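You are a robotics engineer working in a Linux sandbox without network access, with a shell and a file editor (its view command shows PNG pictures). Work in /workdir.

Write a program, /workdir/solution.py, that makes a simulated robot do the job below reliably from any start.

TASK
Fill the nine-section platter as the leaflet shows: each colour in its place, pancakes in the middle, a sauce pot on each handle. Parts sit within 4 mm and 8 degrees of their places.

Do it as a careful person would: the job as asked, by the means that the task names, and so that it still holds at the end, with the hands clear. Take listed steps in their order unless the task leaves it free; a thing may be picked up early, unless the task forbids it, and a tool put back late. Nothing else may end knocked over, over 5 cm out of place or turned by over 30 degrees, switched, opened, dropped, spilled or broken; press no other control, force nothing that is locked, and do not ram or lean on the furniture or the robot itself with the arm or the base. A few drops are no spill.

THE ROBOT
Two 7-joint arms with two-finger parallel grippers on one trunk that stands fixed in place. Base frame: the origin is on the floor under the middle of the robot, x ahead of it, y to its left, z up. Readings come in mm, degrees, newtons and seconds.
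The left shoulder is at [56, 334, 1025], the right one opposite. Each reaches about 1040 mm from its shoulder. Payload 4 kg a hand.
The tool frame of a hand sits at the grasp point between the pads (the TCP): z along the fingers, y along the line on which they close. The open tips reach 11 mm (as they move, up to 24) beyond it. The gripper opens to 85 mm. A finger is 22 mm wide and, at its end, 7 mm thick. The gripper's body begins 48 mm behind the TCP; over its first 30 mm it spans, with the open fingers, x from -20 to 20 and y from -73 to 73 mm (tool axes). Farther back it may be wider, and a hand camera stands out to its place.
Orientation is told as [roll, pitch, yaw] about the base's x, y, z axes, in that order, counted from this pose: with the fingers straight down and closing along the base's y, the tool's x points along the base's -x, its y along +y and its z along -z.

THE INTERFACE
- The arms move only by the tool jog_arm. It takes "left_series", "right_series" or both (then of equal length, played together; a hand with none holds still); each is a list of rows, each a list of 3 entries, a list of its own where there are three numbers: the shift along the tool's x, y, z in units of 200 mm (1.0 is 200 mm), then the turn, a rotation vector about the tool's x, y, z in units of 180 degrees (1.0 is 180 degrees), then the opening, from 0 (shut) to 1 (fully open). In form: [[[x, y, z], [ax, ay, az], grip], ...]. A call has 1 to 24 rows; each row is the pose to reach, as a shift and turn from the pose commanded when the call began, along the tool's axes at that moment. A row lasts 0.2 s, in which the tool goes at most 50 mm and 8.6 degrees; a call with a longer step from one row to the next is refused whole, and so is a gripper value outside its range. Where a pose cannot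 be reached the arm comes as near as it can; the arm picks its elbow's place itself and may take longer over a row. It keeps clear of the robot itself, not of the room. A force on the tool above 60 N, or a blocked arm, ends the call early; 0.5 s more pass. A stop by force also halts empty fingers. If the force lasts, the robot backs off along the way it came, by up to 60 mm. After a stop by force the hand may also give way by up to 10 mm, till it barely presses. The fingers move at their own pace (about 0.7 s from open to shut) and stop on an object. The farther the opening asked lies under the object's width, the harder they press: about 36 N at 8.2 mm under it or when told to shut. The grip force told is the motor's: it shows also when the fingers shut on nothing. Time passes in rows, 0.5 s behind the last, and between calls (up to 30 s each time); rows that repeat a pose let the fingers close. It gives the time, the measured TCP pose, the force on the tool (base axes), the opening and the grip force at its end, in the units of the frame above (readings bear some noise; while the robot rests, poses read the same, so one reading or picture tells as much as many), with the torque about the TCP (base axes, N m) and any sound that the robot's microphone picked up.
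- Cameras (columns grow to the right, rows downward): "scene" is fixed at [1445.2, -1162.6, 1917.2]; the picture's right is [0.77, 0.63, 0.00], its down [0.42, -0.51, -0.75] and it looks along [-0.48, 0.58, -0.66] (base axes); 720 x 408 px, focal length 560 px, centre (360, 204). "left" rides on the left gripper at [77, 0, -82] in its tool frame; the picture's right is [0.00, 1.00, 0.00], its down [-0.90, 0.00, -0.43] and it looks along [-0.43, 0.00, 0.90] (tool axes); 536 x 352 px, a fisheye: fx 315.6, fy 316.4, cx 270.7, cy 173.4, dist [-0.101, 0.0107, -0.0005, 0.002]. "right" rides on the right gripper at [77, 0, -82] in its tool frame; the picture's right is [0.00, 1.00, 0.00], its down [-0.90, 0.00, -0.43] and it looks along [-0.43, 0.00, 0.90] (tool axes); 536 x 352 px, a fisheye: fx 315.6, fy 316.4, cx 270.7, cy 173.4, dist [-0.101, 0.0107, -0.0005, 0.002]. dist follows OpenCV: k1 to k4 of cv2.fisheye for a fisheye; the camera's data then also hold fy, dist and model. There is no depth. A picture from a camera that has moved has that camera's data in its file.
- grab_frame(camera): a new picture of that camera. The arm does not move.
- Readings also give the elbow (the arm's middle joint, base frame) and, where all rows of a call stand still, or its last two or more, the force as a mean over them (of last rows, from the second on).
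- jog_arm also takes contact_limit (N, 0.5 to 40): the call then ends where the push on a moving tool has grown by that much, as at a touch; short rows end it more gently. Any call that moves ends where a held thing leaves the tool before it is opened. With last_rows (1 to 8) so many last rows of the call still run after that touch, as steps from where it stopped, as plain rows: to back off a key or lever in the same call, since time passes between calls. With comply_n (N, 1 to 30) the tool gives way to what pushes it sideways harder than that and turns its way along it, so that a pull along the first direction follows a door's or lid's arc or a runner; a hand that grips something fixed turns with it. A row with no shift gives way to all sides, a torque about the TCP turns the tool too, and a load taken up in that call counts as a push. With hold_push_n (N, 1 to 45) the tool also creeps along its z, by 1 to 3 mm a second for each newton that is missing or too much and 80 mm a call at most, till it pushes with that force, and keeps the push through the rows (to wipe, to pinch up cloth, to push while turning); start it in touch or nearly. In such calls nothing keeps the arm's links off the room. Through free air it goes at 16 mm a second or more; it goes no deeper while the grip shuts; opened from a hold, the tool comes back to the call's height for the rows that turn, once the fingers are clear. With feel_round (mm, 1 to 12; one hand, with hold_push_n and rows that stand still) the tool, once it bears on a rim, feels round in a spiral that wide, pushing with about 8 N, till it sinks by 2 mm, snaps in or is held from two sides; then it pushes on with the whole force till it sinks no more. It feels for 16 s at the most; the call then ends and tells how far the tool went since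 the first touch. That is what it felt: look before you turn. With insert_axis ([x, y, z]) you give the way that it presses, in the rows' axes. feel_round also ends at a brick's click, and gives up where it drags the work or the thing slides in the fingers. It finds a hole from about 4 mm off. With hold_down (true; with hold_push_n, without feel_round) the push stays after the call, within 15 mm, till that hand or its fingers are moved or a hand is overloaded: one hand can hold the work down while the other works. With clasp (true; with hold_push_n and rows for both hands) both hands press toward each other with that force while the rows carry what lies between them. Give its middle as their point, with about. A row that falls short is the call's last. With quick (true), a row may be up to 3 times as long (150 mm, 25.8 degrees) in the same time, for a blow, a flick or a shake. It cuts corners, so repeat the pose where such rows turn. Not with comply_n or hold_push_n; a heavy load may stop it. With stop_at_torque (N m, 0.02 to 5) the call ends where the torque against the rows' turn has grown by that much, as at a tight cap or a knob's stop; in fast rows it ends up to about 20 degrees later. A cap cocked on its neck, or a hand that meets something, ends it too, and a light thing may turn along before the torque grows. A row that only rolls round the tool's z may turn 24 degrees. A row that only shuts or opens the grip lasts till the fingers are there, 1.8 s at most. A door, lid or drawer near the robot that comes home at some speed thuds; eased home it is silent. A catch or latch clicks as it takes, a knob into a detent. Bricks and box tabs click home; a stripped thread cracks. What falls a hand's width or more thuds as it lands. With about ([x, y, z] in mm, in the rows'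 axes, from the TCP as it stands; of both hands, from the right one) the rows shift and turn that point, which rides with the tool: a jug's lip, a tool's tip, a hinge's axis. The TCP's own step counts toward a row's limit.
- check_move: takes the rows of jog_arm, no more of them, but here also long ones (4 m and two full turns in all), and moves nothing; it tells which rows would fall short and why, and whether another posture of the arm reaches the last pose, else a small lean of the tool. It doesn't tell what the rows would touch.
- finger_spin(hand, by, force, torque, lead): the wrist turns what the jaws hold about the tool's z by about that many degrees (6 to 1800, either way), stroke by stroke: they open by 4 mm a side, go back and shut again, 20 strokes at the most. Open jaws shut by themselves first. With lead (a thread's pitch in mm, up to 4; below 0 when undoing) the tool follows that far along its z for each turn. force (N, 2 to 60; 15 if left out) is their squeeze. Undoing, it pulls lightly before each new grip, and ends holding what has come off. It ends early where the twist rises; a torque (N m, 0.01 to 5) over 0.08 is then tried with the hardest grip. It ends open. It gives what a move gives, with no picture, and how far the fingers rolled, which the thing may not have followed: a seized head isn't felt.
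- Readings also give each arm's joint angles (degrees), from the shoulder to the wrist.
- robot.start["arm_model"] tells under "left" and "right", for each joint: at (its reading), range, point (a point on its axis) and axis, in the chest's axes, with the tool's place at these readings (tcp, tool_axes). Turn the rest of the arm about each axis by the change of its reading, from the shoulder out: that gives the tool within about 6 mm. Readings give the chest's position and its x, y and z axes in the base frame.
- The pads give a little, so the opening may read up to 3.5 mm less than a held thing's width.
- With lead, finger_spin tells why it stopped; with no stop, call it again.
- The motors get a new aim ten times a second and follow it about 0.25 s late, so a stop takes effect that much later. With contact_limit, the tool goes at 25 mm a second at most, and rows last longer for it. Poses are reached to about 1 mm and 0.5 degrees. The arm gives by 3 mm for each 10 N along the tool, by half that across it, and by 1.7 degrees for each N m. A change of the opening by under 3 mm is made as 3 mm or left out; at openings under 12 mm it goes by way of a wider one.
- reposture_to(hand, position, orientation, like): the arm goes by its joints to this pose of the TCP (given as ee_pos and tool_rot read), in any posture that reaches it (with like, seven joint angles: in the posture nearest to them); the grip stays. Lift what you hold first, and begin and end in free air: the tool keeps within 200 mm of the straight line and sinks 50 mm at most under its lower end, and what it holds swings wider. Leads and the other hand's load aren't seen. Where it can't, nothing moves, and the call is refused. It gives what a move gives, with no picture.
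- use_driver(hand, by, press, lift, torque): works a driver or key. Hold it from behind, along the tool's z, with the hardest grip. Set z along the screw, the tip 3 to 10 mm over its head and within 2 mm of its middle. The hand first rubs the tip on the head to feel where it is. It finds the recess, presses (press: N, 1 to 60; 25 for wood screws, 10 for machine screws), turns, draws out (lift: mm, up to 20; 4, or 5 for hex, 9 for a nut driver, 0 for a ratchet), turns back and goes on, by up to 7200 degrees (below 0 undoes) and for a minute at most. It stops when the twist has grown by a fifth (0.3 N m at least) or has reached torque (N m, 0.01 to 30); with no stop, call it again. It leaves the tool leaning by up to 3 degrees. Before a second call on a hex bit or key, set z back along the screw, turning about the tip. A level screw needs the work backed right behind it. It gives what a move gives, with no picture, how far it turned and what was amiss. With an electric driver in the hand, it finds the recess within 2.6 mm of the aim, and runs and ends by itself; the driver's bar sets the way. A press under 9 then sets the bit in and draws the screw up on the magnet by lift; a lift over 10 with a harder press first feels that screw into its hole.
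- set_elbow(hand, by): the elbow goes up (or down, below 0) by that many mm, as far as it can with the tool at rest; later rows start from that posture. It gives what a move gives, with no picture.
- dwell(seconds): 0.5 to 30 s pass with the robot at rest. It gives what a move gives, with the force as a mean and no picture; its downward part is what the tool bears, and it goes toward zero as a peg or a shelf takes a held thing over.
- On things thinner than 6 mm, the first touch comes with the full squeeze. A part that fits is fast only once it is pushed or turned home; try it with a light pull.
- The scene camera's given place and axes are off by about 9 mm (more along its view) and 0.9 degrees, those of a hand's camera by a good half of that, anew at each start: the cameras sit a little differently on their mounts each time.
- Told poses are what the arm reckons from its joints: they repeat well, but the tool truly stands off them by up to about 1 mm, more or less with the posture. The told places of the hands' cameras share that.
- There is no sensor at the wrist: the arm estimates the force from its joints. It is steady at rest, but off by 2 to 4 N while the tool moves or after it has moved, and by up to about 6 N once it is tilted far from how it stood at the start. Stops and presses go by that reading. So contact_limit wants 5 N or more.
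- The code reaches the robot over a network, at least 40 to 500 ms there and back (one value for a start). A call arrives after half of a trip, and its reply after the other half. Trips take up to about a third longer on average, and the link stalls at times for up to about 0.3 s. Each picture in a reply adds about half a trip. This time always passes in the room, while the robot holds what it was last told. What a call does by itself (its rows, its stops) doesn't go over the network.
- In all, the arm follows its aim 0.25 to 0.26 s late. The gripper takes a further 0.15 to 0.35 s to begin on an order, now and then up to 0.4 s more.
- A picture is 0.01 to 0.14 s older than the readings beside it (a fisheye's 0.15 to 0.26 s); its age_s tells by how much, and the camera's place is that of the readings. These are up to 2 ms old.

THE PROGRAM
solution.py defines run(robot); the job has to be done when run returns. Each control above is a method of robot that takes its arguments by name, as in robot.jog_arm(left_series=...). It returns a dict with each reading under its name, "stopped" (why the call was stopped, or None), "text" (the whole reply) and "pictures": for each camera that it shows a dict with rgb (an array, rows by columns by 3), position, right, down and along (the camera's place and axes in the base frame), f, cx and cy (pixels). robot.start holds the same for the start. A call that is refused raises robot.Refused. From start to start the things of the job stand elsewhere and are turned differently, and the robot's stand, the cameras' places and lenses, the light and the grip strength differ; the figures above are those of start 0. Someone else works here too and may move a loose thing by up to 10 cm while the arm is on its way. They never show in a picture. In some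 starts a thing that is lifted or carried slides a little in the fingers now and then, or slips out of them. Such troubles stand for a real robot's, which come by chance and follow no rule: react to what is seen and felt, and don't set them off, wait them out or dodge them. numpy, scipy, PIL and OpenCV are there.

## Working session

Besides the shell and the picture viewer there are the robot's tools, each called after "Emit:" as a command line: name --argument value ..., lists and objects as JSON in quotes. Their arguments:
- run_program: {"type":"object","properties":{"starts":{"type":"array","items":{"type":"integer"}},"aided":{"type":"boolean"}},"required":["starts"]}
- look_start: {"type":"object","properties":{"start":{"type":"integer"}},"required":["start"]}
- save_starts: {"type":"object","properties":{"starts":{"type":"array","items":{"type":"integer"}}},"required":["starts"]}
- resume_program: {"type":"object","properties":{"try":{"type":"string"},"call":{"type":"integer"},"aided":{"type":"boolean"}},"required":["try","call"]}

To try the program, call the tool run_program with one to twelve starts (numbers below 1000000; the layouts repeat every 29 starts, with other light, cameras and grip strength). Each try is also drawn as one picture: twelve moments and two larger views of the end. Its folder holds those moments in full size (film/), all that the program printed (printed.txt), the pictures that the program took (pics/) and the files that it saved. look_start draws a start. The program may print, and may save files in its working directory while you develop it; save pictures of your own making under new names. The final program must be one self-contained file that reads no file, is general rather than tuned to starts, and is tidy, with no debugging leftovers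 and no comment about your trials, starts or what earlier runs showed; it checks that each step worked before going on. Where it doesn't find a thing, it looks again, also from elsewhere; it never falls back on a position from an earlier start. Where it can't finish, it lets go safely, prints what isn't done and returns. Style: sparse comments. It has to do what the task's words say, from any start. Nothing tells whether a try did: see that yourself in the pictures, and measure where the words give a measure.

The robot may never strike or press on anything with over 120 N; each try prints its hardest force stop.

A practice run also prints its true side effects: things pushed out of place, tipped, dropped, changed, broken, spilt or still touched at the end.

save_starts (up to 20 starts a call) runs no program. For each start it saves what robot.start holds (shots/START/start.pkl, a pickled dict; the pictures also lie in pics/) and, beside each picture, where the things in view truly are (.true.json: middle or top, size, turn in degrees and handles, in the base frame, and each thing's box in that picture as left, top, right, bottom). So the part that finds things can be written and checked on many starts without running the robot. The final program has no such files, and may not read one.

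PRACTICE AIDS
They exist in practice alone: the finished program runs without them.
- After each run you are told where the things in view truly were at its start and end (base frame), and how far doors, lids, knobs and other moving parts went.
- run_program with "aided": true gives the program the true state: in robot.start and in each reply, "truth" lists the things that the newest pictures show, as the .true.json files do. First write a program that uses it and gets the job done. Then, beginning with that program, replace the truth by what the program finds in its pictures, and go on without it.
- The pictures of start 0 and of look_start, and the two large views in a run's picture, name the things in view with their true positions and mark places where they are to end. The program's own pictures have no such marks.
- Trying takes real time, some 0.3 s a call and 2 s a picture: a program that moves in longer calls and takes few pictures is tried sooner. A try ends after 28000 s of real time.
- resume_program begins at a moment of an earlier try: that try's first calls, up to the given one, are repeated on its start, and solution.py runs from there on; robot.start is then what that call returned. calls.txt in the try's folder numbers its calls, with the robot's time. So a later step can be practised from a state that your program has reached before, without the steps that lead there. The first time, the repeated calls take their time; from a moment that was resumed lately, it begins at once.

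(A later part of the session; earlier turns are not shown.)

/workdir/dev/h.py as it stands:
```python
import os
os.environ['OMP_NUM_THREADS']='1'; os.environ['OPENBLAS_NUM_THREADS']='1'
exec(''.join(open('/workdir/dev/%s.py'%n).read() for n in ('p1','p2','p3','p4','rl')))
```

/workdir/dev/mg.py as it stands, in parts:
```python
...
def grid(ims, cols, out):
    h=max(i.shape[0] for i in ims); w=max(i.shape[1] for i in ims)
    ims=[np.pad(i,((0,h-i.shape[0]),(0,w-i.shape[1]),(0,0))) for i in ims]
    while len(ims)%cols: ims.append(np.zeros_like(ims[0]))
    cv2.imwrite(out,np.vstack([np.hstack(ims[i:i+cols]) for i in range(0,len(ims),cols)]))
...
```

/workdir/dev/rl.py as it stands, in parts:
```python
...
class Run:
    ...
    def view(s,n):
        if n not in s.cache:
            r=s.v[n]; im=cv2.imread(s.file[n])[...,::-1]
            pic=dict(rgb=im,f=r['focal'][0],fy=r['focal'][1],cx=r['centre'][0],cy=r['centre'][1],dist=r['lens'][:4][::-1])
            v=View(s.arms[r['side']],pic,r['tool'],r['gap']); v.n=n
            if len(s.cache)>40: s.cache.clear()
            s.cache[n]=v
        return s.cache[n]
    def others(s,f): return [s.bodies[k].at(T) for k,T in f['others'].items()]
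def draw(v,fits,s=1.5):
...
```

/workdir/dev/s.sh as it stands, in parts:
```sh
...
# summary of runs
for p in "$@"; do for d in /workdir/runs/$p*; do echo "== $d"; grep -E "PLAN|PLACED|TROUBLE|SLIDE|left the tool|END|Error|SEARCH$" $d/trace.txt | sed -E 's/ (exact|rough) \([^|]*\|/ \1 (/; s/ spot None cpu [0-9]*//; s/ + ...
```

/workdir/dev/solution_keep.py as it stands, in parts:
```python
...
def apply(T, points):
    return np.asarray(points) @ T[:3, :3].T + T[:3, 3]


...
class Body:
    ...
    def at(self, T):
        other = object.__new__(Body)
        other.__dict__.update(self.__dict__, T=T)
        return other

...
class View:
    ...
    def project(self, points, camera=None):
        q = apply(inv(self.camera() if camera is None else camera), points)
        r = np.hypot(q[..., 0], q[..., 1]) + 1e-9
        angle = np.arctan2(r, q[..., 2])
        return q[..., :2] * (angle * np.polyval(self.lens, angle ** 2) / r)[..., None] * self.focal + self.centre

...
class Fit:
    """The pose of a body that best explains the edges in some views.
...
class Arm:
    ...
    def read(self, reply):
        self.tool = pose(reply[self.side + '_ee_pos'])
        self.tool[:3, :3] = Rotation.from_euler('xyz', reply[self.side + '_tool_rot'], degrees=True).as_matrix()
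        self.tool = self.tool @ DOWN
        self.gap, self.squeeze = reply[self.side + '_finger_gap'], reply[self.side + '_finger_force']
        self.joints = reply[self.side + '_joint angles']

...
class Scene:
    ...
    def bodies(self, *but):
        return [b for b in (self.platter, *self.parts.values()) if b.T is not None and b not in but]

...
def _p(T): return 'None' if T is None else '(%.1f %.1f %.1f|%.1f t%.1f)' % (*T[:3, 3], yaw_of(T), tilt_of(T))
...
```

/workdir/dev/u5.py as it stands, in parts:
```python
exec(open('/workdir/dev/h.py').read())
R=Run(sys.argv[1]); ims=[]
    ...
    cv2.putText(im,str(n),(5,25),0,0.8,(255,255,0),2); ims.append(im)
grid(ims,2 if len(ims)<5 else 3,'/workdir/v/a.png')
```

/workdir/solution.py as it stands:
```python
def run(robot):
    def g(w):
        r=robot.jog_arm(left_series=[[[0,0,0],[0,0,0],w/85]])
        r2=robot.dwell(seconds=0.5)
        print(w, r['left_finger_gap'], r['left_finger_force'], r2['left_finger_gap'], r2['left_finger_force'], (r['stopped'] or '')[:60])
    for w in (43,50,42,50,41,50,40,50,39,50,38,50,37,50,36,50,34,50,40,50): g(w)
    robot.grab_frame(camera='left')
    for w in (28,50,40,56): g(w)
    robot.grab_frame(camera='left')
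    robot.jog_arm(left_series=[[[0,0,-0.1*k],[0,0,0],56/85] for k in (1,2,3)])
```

Emit:
resume_program --try "011_start30" --call 207

```text
start 30: the program ran to its end; ended at 519 s after 51 calls; force stops 0; side effects: gp pancakes broken; picture: runs/012_start30/film.png
truly, at the start (base frame, mm): lacquer platter middle [653.0, -5.0, 861.0], turned 109.0 degrees; cucumber dish middle [739.0, -365.0, 871.0], turned 92.0 degrees; egg yolk dish middle [653.0, -365.0, 871.0], turned -89.0 degrees; beef dish middle [653.0, -270.0, 871.0], turned -90.0 degrees; egg white dish middle [720.0, 451.0, 871.0], turned 89.0 degrees; red pepper dish middle [739.0, -460.0, 871.0], turned -87.0 degrees; mushroom dish middle [653.0, -460.0, 871.0], turned -94.0 degrees; carrot dish middle [634.0, 451.0, 871.0], turned 92.0 degrees; red cabbage dish middle [739.0, -270.0, 871.0], turned -90.0 degrees; eight-sided dish middle [697.0, 251.0, 877.0], turned -87.0 degrees; pancake stack middle [729.0, 372.0, 867.0], turned -90.0 degrees; mustard pot middle [682.0, 316.0, 868.0], turned -90.0 degrees; soy sauce pot middle [611.0, 305.0, 868.0], turned -36.0 degrees; small cream tray middle [677.0, 356.0, 856.0], turned -90.0 degrees
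truly, at the end (base frame, mm): lacquer platter middle [573.0, -5.0, 861.0], turned 109.0 degrees; cucumber dish middle [518.0, -24.0, 872.0], turned 110.0 degrees; egg yolk dish middle [548.0, -59.0, 872.0], turned 154.0 degrees; beef dish middle [594.0, -61.0, 872.0], turned -161.0 degrees; egg white dish middle [627.0, -30.0, 872.0], turned -115.0 degrees; red pepper dish middle [630.0, 15.0, 872.0], turned -70.0 degrees; mushroom dish middle [599.0, 48.0, 872.0], turned -26.0 degrees; carrot dish middle [553.0, 50.0, 872.0], turned 19.0 degrees; red cabbage dish middle [520.0, 20.0, 872.0], turned 64.0 degrees; eight-sided dish middle [573.0, -6.0, 878.0], turned -71.0 degrees; pancake stack middle [731.0, 371.0, 867.0], turned -90.0 degrees; mustard pot middle [682.0, 316.0, 868.0], turned -90.0 degrees; soy sauce pot middle [611.0, 305.0, 868.0], turned -36.0 degrees; small cream tray middle [677.0, 356.0, 856.0], turned -90.0 degrees; rice paddle middle [835.0, 387.0, 854.0], turned -86.0 degrees; rice cooker cancel button middle [890.0, 401.0, 925.0], slid to -0.0 (shut 0.0, open 3.0)
truly, parts that move: right island drawer slides from 0 (shut) to 359 (open) mm: 0 at the start, 0 to 0 on the way, 0 at the end; kitchen scale tare button slides from 0 (shut) to 2 (open) mm: -0 at the start, -0 to -0 on the way, -0 at the end; camping stove knob turns from 0 (shut) to 150 (open) degrees: 0 at the start, 0 to 0 on the way, 0 at the end; canister lever turns from 0 (shut) to 45 (open) degrees: 0 at the start, 0 to 0 on the way, 0 at the end; middle island drawer slides from 0 (shut) to 359 (open) mm: 0 at the start, 0 to 0 on the way, 0 at the end; left island drawer slides from 0 (shut) to 359 (open) mm: 0 at the start, 0 to 0 on the way, 0 at the end; rice cooker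 cook button slides from 0 (shut) to 3 (open) mm: -0 at the start, -0 to -0 on the way, -0 at the end; rice cooker cancel button slides from 0 (shut) to 3 (open) mm: -0 at the start, -0 to -0 on the way, -0 at the end
43 42.7 1.9 42.7 2.2 
50 50.9 0.0 50.9 0.0 
42 42.5 1.9 42.5 2.4 
50 50.4 0.0 50.4 0.1 
41 42.0 2.3 42.0 1.7 stopped in row 1 (left hand): the held thing left the tool; 
50 49.7 0.1 49.7 0.0 
40 40.8 2.9 40.8 3.6 
50 50.4 0.0 50.4 0.0 
39 40.1 3.0 39.6 2.1 stopped in row 1 (left hand): the held thing left the tool; 
50 50.4 0.1 50.4 0.1 
38 38.9 3.1 38.9 2.9 stopped in row 1 (left hand): the held thing left the tool; 
50 50.9 0.1 50.9 0.1 
37 37.9 3.4 37.9 4.9 
50 49.7 0.2 49.7 0.0 
36 37.7 4.9 37.7 5.2 
50 49.9 0.1 49.9 0.1 
34 31.9 30.8 36.7 0.1 
50 49.9 0.1 49.9 0.1 
40 40.1 0.0 40.1 0.0 
50 49.9 0.1 49.9 0.2 
28 30.7 17.2 31.2 13.0 
50 50.4 0.0 50.4 0.0 
40 40.3 0.1 40.3 0.0 
56 56.4 0.1 56.4 0.1
```

```bash
cd /workdir && cp dev/solution_keep.py solution.py && cat > dev/u6.py <<'E'
exec(open('/workdir/dev/h.py').read())
ims=[]
for a in sys.argv[1:]:
    r,n,name=a.split(':'); n=int(n); R=Run(r)
    f=[f for f in R.fits if f['n']==n and f['name'].startswith(name)][0]
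    v=R.view(n); F=Fit(R.bodies[f['name']].at(f['T0']),[v],R.others(f),f['spread'],f['frame'])
    print(r,n,f['name'],'q %.2f'%F.quality,F.count,_p(F.T))
    s=2.4; im=draw(v,[F],s); c=v.project(apply(F.T,[[0,0,18]]))[0]*s
    im=cv2.getRectSubPix(im,(400,400),(float(c[0]),float(c[1]))); cv2.putText(im,a[9:],(5,20),0,0.6,(255,255,0),2); ims.append(im)
grid(ims,4,'/workdir/v/a.png')
E
python3 dev/u6.py 011_start45:223:pan 011_start45:226:pan 011_start45:231:pan 011_start45:245:pan 011_start45:258:pan 011_start45:325:pan 010_start42:226:pan 010_start42:241:pan; for s in 106 90 141; do grep -A22 -m1 "PLAN pancakes" runs/011_start$s/trace.txt | sed -E 's/ +/ /g; s/ j3.*stopped/ stopped/; s/ j3.*//' | cut -c1-130 | grep -v look | sed -n '1,14p'; done
```

```text
011_start45 223 pancakes q 0.74 62 (721.9 312.1 853.8|180.0 t0.0)
011_start45 226 pancakes q 0.79 64 (721.6 312.8 854.2|180.0 t0.0)
011_start45 231 pancakes q 0.50 47 (573.1 -40.3 916.2|138.1 t0.3)
011_start45 245 pancakes q 0.47 59 (576.8 -44.0 914.7|-146.9 t0.3)
011_start45 258 pancakes q 0.29 61 (574.9 -45.9 915.1|-146.9 t0.0)
011_start45 325 pancakes q 0.57 55 (582.1 -53.5 908.9|138.1 t0.0)
010_start42 226 pancakes q 0.71 64 (716.2 512.9 854.1|-150.0 t3.6)
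010_start42 241 pancakes q 0.56 48 (531.7 72.0 915.3|158.6 t0.2)
195 405 PLAN pancakes left exact (1.6 0.0 40.0|0.0 t5.0) from (747.9 370.6 853.5|180.0 t0.0) spot None cpu 18
196 409 l jog (747.2 370.4 957.5|-179.9 t4.8) gap 55.7 0.1 F [-0.9, 0.0, 1.4]
197 409 fit pancakes OK q0.77 n59 d [-0.8 0. 0.5] [-0. -0. -0.] (748.8 370.6 853.9|180.0 t0.0)
198 411 l jog (747.5 370.9 922.0|179.7 t5.2) gap 55.7 0.1 F [-2.3, 0.5, 1.9]
199 413 l jog 7.0 (747.6 370.0 894.2|179.7 t5.2) gap 55.7 0.1 F [-1.2, 0.2, 2.3]
200 413 fit pancakes OK q0.71 n61 d [ 0.5 -0.2 0.4] [-0. -0. 0.] (748.3 370.8 854.3|180.0 t0.0)
200 413 fit pancakes OK q0.82 n61 d [ 0.8 -0.4 0.3] [-0.2 -2. -0. ] (747.9 371.0 854.2|180.0 t2.0)
201 415 l jog (747.4 370.1 895.0|179.7 t5.1) gap 40.5 16.1 F [-0.7, 0.3, 4.1]
202 416 l jog 15 (746.9 370.2 895.2|179.7 t5.0) gap 42.3 8.4 F [-0.7, 0.2, 1.8] stopped in row 1 (left hand): the held thing left 
202 416 TROUBLE pancakes: it did not come up
202 416 RECOVER
202 416 SET_DOWN
203 418 l jog 15 (746.8 370.1 933.7|179.7 t5.1) gap 41.2 3.4 F [-1.1, 1.5, -0.9]
204 423 l jog (535.9 141.1 933.6|59.7 t5.2) gap 41.2 3.4 F [0.0, 0.2, 2.2]
211 448 PLAN pancakes left exact (0.0 0.0 39.2|0.0 t0.0) from (721.4 419.7 854.8|-150.0 t0.0) spot None cpu 21
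212 453 l jog (721.8 420.0 957.5|-149.8 t0.2) gap 55.6 0.1 F [-0.3, -0.8, -0.3]
213 453 fit pancakes OK q0.75 n62 d [-0.7 -0.2 -0.6] [-0. -0. 0.] (722.0 420.3 854.2|-150.0 t0.0)
214 455 l jog (721.7 420.0 921.7|-149.9 t0.2) gap 55.6 0.1 F [0.0, -1.0, 0.3]
215 457 l jog 7.0 (721.8 420.1 893.2|-150.4 t0.1) gap 55.6 0.0 F [0.8, -0.1, 0.2]
216 457 fit pancakes OK q0.77 n64 d [ 0.2 -0.5 0.2] [0. 0. 0.] (721.6 420.6 854.4|-150.0 t0.0)
217 459 l jog (722.3 420.2 894.9|-150.4 t0.0) gap 35.6 17.0 F [0.3, -0.2, 2.8]
217 459 TROUBLE pancakes: the grip missed
217 459 RECOVER
218 460 l jog (722.1 420.2 893.2|-150.4 t0.0) gap 50.0 0.0 F [0.7, 0.0, 0.6]
219 463 l jog (722.4 420.3 961.0|-150.4 t0.0) gap 50.5 0.1 F [-0.6, 0.5, -0.9]
219 463 SEARCH_PLATTER
220 467 l jog (399.4 480.3 1139.0|89.8 t0.4) gap 50.5 0.1 F [1.3, -0.9, 0.6]
221 468 r set (400.7 -479.6 1140.7|90.3 t0.1) gap 84.8 0.1 F [-1.1, -0.6, -1.0]
207 436 PLAN pancakes left exact (0.0 0.0 39.2|0.0 t0.0) from (745.0 311.2 853.2|135.0 t0.0) spot None cpu 19
208 440 l jog (745.0 311.1 957.6|135.0 t0.3) gap 55.6 0.1 F [0.0, 0.0, 1.1]
209 440 fit pancakes OK q0.70 n61 d [-0.4 1.1 0.4] [-0. -0. -0.] (744.5 310.1 853.6|135.0 t0.0)
209 440 fit pancakes OK q0.87 n59 d [-0.4 1.2 1.1] [ 0.5 -1.9 -0. ] (744.4 310.1 854.4|135.0 t2.0)
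210 442 l jog (745.1 310.0 921.5|135.0 t0.4) gap 55.6 0.1 F [-1.4, 0.0, 1.0]
211 444 l jog 7.0 (745.1 309.6 893.5|135.0 t0.4) gap 55.6 0.0 F [-1.8, -0.6, 2.3]
212 444 fit pancakes OK q0.64 n65 d [ 0.1 -0.1 0.3] [ 0. -0. -0.] (745.2 309.8 854.7|135.0 t0.0)
212 444 fit pancakes OK q0.80 n65 d [ 1. -0.3 0.1] [-0. -1.9 0. ] (744.6 310.5 854.4|135.0 t1.9)
213 446 l jog (745.1 309.6 894.3|135.0 t0.3) gap 41.3 2.4 F [-2.1, -0.6, 2.2]
214 447 l jog 15 (745.1 309.5 907.9|135.0 t0.2) gap 40.9 2.4 F [-2.1, -2.3, -1.8] stopped in row 3 (left hand): the held thing lef
214 447 TROUBLE pancakes: it did not come up
214 447 RECOVER
214 447 SET_DOWN
215 449 l jog 15 (745.2 309.7 934.7|135.0 t0.3) gap 40.9 2.9 F [-0.3, -1.0, -2.9]
```

View /workdir/v/a.png

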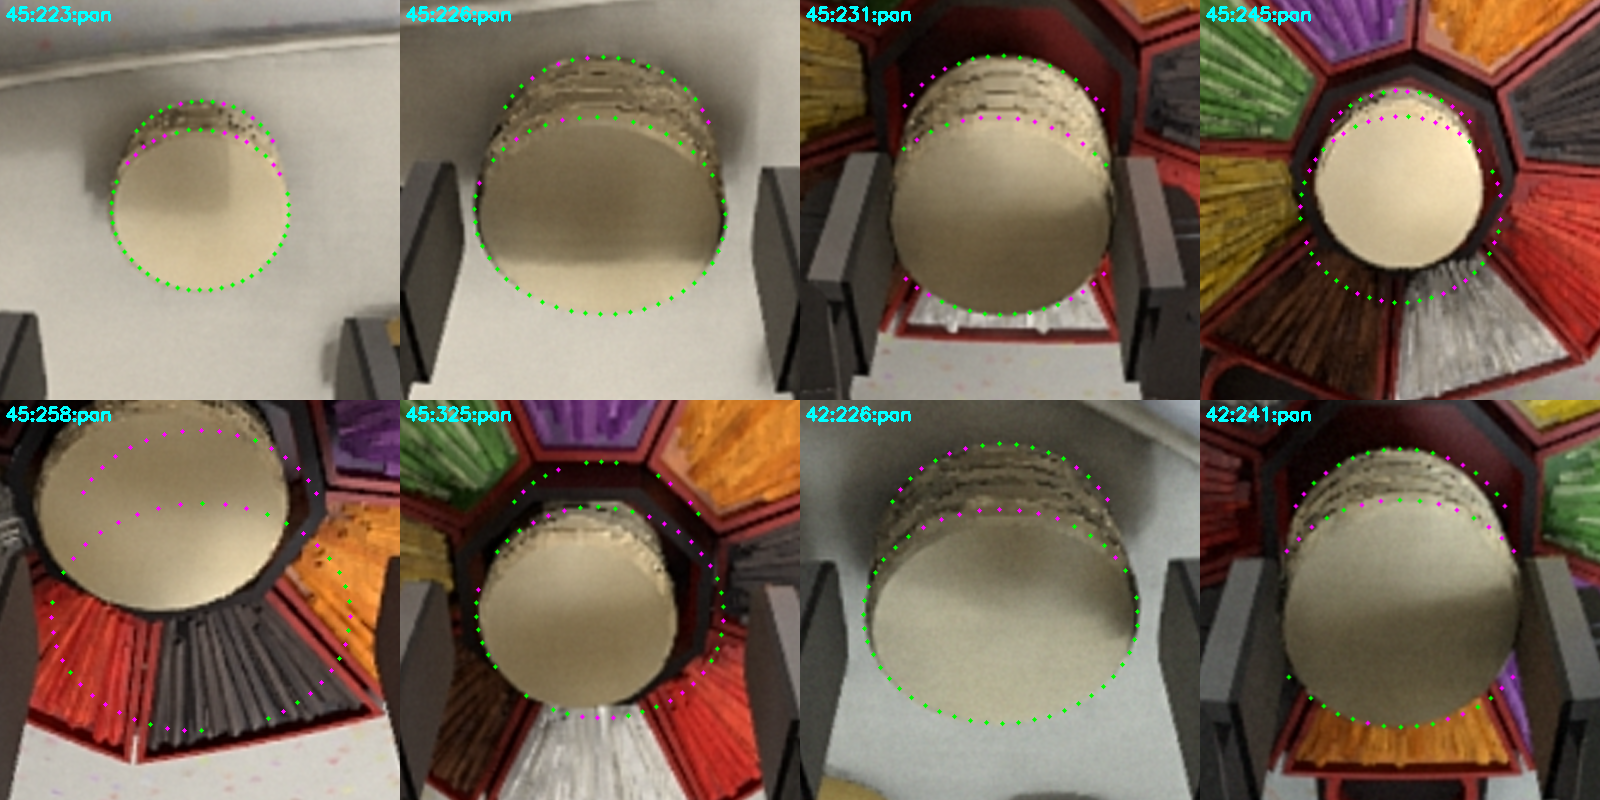

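```bash
cd /workdir && cat > solution.py <<'E'
def run(robot):
    def g(*ws):
        for w in ws: r=robot.jog_arm(left_series=[[[0,0,0],[0,0,0],w/85]])
        return '%.1f/%.1f%s'%(r['left_finger_gap'], r['left_finger_force'], '!' if r['stopped'] else '')
    for seq in ((55.5,43),(55.5,46.5,42.5),(55.5,42),(55.5,45,41.5),(55.5,41),(55.5,47,43.5,40),(55.5,40)):
        print(seq, *[g(*seq) for _ in range(12)])
    g(56)
    robot.jog_arm(left_series=[[[0,0,-0.1*k],[0,0,0],56/85] for k in (1,2,3)])
E
```

```text
(no output)
```

Emit:
resume_program --try "011_start90" --call 216

```text
start 90: the program ran to its end; ended at 758 s after 218 calls; force stops 0; side effects: none; picture: runs/013_start90/film.png
truly, at the start (base frame, mm): lacquer platter middle [633.0, 16.0, 861.0], turned -167.0 degrees; cucumber dish middle [712.0, -303.0, 871.0], turned 85.0 degrees; egg yolk dish middle [626.0, -293.0, 871.0], turned -96.0 degrees; beef dish middle [638.0, -199.0, 871.0], turned -97.0 degrees; egg white dish middle [714.0, 500.0, 871.0], turned 89.0 degrees; red pepper dish middle [700.0, -398.0, 871.0], turned -94.0 degrees; mushroom dish middle [615.0, -387.0, 871.0], turned -100.0 degrees; carrot dish middle [628.0, 502.0, 871.0], turned 92.0 degrees; red cabbage dish middle [723.0, -209.0, 871.0], turned -97.0 degrees; eight-sided dish middle [718.0, 305.0, 877.0], turned -91.0 degrees; pancake stack middle [721.0, 421.0, 867.0], turned -91.0 degrees; mustard pot middle [646.0, 346.0, 868.0], turned 163.0 degrees; soy sauce pot middle [621.0, 419.0, 868.0], turned -91.0 degrees; small green tray middle [669.0, -298.0, 856.0], turned -97.0 degrees; small cream tray middle [669.0, 406.0, 856.0], turned -91.0 degrees; middle island drawer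 middle [564.0, -150.0, 713.0], slid to 0.0 (shut 0.0, open 359.0)
truly, at the end (base frame, mm): lacquer platter middle [583.0, -5.0, 861.0], turned -167.0 degrees; cucumber dish middle [570.0, 54.0, 872.0], turned 13.0 degrees; egg yolk dish middle [533.0, 27.0, 872.0], turned 58.0 degrees; beef dish middle [526.0, -18.0, 872.0], turned 103.0 degrees; egg white dish middle [551.0, -54.0, 872.0], turned 148.0 degrees; red pepper dish middle [596.0, -62.0, 872.0], turned -167.0 degrees; mushroom dish middle [633.0, -36.0, 872.0], turned -123.0 degrees; carrot dish middle [641.0, 8.0, 872.0], turned -78.0 degrees; red cabbage dish middle [615.0, 46.0, 872.0], turned -32.0 degrees; eight-sided dish middle [583.0, -3.0, 878.0], turned -167.0 degrees; pancake stack middle [723.0, 421.0, 867.0], turned -94.0 degrees; mustard pot middle [646.0, 346.0, 868.0], turned 163.0 degrees; soy sauce pot middle [621.0, 419.0, 868.0], turned -91.0 degrees; small cream tray middle [669.0, 406.0, 856.0], turned -91.0 degrees; rice paddle middle [835.0, 437.0, 854.0], turned -86.0 degrees; rice cooker cancel button middle [890.0, 451.0, 925.0], slid to -0.0 (shut 0.0, open 3.0)
truly, parts that move: middle island drawer slides from 0 (shut) to 359 (open) mm: 0 at the start, 0 to 0 on the way, 0 at the end; right island drawer slides from 0 (shut) to 359 (open) mm: 0 at the start, 0 to 0 on the way, 0 at the end; kitchen scale tare button slides from 0 (shut) to 2 (open) mm: -0 at the start, -0 to -0 on the way, -0 at the end; camping stove knob turns from 0 (shut) to 150 (open) degrees: 0 at the start, 0 to 0 on the way, 0 at the end; canister lever turns from 0 (shut) to 45 (open) degrees: 0 at the start, 0 to 0 on the way, 0 at the end; left island drawer slides from 0 (shut) to 359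 (open) mm: 0 at the start, 0 to 0 on the way, 0 at the end; rice cooker cook button slides from 0 (shut) to 3 (open) mm: -0 at the start, -0 to -0 on the way, -0 at the end; rice cooker cancel button slides from 0 (shut) to 3 (open) mm: -0 at the start, -0 to -0 on the way, -0 at the end
(55.5, 43) 42.9/2.3 42.9/2.0 42.9/1.4 42.9/1.2 42.4/2.0 42.9/2.0 42.4/2.0 43.5/0.1! 43.2/1.0 43.5/1.1 43.5/0.1! 43.2/0.9
(55.5, 46.5, 42.5) 49.7/1.7! 42.9/0.9 42.1/1.5 42.4/1.8 42.9/1.2 42.1/11.2 42.1/1.5 42.4/2.4 42.1/2.0 42.4/2.9 42.4/2.5 42.1/1.4
(55.5, 42) 42.4/1.4 41.3/2.2 42.9/1.7 42.9/0.5! 42.4/1.4 41.6/3.0 41.6/2.6 41.6/1.4 41.6/2.0 41.6/1.4 41.6/1.5 41.6/1.9
(55.5, 45, 41.5) 42.1/1.5 41.3/1.8 41.6/1.0 42.1/1.9 41.3/1.9 41.6/1.3 41.3/1.8 40.8/2.5 41.3/2.2 40.8/2.2 41.6/2.3 42.1/1.3
(55.5, 41) 41.6/1.4 40.8/2.5 40.8/2.3 40.8/2.2 41.3/2.1 41.6/2.0 40.8/2.7 40.8/1.9 41.6/1.8 40.8/2.4 40.8/2.2 41.3/2.7
(55.5, 47, 43.5, 40) 34.8/15.0 40.5/1.3 40.0/1.7 40.5/1.5 40.0/2.3 40.5/1.2 40.0/1.6 40.5/2.1 39.7/2.1 40.0/1.4 40.5/1.4 40.0/2.2
(55.5, 40) 40.5/1.7 40.5/2.0 40.5/1.8 40.0/2.4 40.5/1.6 40.0/2.6 40.5/1.6 40.0/1.1 40.5/2.2 40.0/2.0 40.5/1.8 40.0/2.6
```

```bash
cd /workdir && cp dev/solution_keep.py solution.py; f(){ sed -E 's/ +/ /g; s/ j3.*stopped/ stopped/; s/ j3.*//' | cut -c1-140 | grep -v " look "; }; awk '$1>=167 && $1<=178' runs/011_start45/trace.txt | f; echo; awk '$1>=82 && $1<=95' runs/011_start65/trace.txt | f; python3 dev/u6.py 011_start45:173:egg\ w 011_start65:83:egg\ y
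```

```text
167 345 l jog (703.1 389.2 921.7|-83.6 t0.1) gap 68.9 0.1 F [-0.5, -0.5, -0.2]
168 347 l jog 7.0 (703.2 389.4 893.9|-83.6 t0.1) gap 68.9 0.1 F [-0.4, -0.5, 0.0]
169 347 fit egg white OK q0.93 n176 d [-0.2 0. -0.3] [ 0.1 -0. 0.1] (703.1 389.6 854.9|-173.4 t0.1)
170 349 l jog (703.4 389.5 894.2|-83.6 t0.1) gap 56.5 26.9 F [-0.3, -0.3, 0.1]
171 352 l jog 15 (703.2 389.5 944.0|-83.6 t0.1) gap 56.5 27.3 F [-1.1, -0.3, -0.4]
172 355 l jog (525.8 1.7 943.4|-132.0 t0.4) gap 56.5 26.8 F [-0.1, 0.2, -2.2]
173 355 fit egg white HELD FAIL q0.90 n123 d [-0.3 0.2 -0.2] [ 0.2 -0. -0.1] (525.5 1.6 903.9|138.2 t0.6)
173 355 fit egg white HELD FAIL q0.90 n123 d [-0.3 0.4 -0.2] [ 0.4 -0. -0. ] (525.4 1.6 903.8|138.2 t0.7)
173 355 fit egg white HELD FAIL q0.90 n123 d [-0.3 0.3 -0.2] [ 0.4 -0. -0.1] (525.4 1.6 903.9|138.2 t0.7)
173 355 TROUBLE egg white: it is not in the fingers as it was
173 355 RECOVER
173 355 SET_DOWN
174 360 l jog (441.0 68.1 943.1|89.8 t0.3) gap 56.5 26.4 F [-0.5, -0.8, -1.7]
175 360 fit egg white HELD OK q0.83 n136 d [-0.3 0.3 -0.3] [ 0.2 0. -0.1] (441.2 68.2 903.4|-0.0 t0.2)
175 360 fit egg white HELD OK q0.83 n136 d [-0.3 0.4 -0.4] [ 0.3 0.1 -0. ] (441.2 68.3 903.4|0.0 t0.3)
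176 362 l jog (439.8 67.8 900.6|89.8 t0.3) gap 56.5 27.1 F [-0.7, 0.0, -1.8]
177 364 l jog 6 (440.0 67.7 890.2|89.8 t0.1) gap 56.5 28.1 F [-0.7, 0.6, 3.1]
178 365 l jog (439.9 67.7 890.2|89.8 t0.2) gap 63.6 0.1 F [-0.5, 0.3, -0.8]

 82 197 r jog (628.9 -312.8 955.9|-96.2 t0.3) gap 68.7 0.1 F [-2.0, 0.7, 2.4]
 83 197 fit egg yolk OK q0.83 n150 d [-0.2 1. 0.6] [-0. -0. -0.2] (629.4 -311.9 853.0|-6.2 t0.0)
 83 197 fit cucumber OK q0.84 n147 d [-1.1 -1.3 0.3] [ 0. -0. 0.] (715.9 -322.9 852.3|174.9 t0.0)
 83 197 fit mushroom OK q0.64 n185 d [0.5 1.1 0.8] [ 0. -0. 0.3] (605.3 -406.0 854.6|-36.6 t0.1)
 83 197 fit mushroom OK q0.66 n186 d [ 1.1 0.3 -1.4] [ 1.2 1. -0.5] (605.3 -406.9 852.4|-37.4 t1.6)
 84 199 r jog (629.4 -311.5 920.3|-96.2 t0.3) gap 68.7 0.1 F [-1.5, 0.7, 1.0]
 85 201 r jog 7.0 (630.4 -312.3 903.9|-96.3 t0.7) gap 68.7 0.9 F [-1.4, -1.0, 1.6] stopped in row 5 (right hand): the force on the tool chan
 85 201 TROUBLE egg yolk: the fingers met something
 85 201 RECOVER
 86 202 r jog (629.3 -311.7 904.1|-96.2 t0.5) gap 68.7 0.8 F [-1.6, 0.2, 2.8]
 87 204 r jog (628.5 -311.4 959.9|-96.3 t0.4) gap 68.7 0.1 F [-2.0, 1.5, -1.3]
 87 204 SEARCH_PLATTER
 88 208 r jog (504.7 -403.9 1059.0|168.9 t0.4) gap 68.7 0.1 F [-2.5, 1.1, 1.2]
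 89 211 r jog (401.5 -480.0 1140.5|90.2 t0.4) gap 68.7 0.0 F [-1.6, 1.4, 0.5]
 90 215 l jog (571.3 19.6 1039.3|148.8 t0.1) gap 85.3 0.1 F [-0.3, -0.6, -0.8]
 91 215 fit platter OK q0.94 n305 d [0.1 1.2 1.5] [ 0. -0. -0.] (571.2 18.8 851.1|179.6 t0.0)
 91 215 PLAN egg yolk right exact (-0.0 -1.2 40.1|-90.0 t5.0) from (629.4 -311.9 853.0|-6.2 t0.0) spot None cpu 15
 92 219 l jog (400.3 480.1 1141.1|90.2 t0.2) gap 85.3 0.1 F [-0.1, -1.0, -0.7]
 93 223 r jog (519.5 -392.9 1045.2|-179.0 t2.3) gap 68.7 0.0 F [-2.5, 0.7, 1.3]
 94 226 r jog (629.9 -312.9 958.0|-96.3 t5.3) gap 68.7 0.1 F [-1.6, -1.4, -0.1]
 95 226 fit egg yolk FAIL q0.27 n150 d [ 1.1 1.1 -0.4] [ 0. -0. -0.3] (630.6 -310.8 852.7|-6.5 t0.0)
 95 226 fit egg yolk FAIL q0.26 n150 d [ 1.5 -0.3 0.4] [-1.8 -1.5 -0.4] (630.8 -312.3 853.5|-6.6 t2.3)
 95 226 find [('egg yolk', '(636.0 -347.6 852.3|-5.6 t0.0)')] MISSING []
 95 226 PLAN cucumber right rough (15.9 -5.2 32.8|22.5 t0.0) from (716.0 -322.9 852.3|174.9 t0.0) spot (704.0 -100.0 849.9|150.0 t0.0) cpu 1
 95 226 PLAN egg yolk right rough (15.9 -5.2 32.8|-157.5 t0.0) from (636.0 -347.6 852.3|-5.6 t0.0) spot (512.0 -148.0 849.9|0.0 t0.0) cpu 16
 95 226 PLAN mushroom right exact (0.0 0.0 39.2|90.0 t0.0) from (605.3 -406.0 854.6|-36.6 t0.0) spot None cpu 16
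011_start45 173 egg white q 0.90 123 (525.5 1.6 903.9|138.2 t0.6)
011_start65 83 egg yolk q 0.83 150 (629.4 -311.9 853.0|-6.2 t0.0)
```

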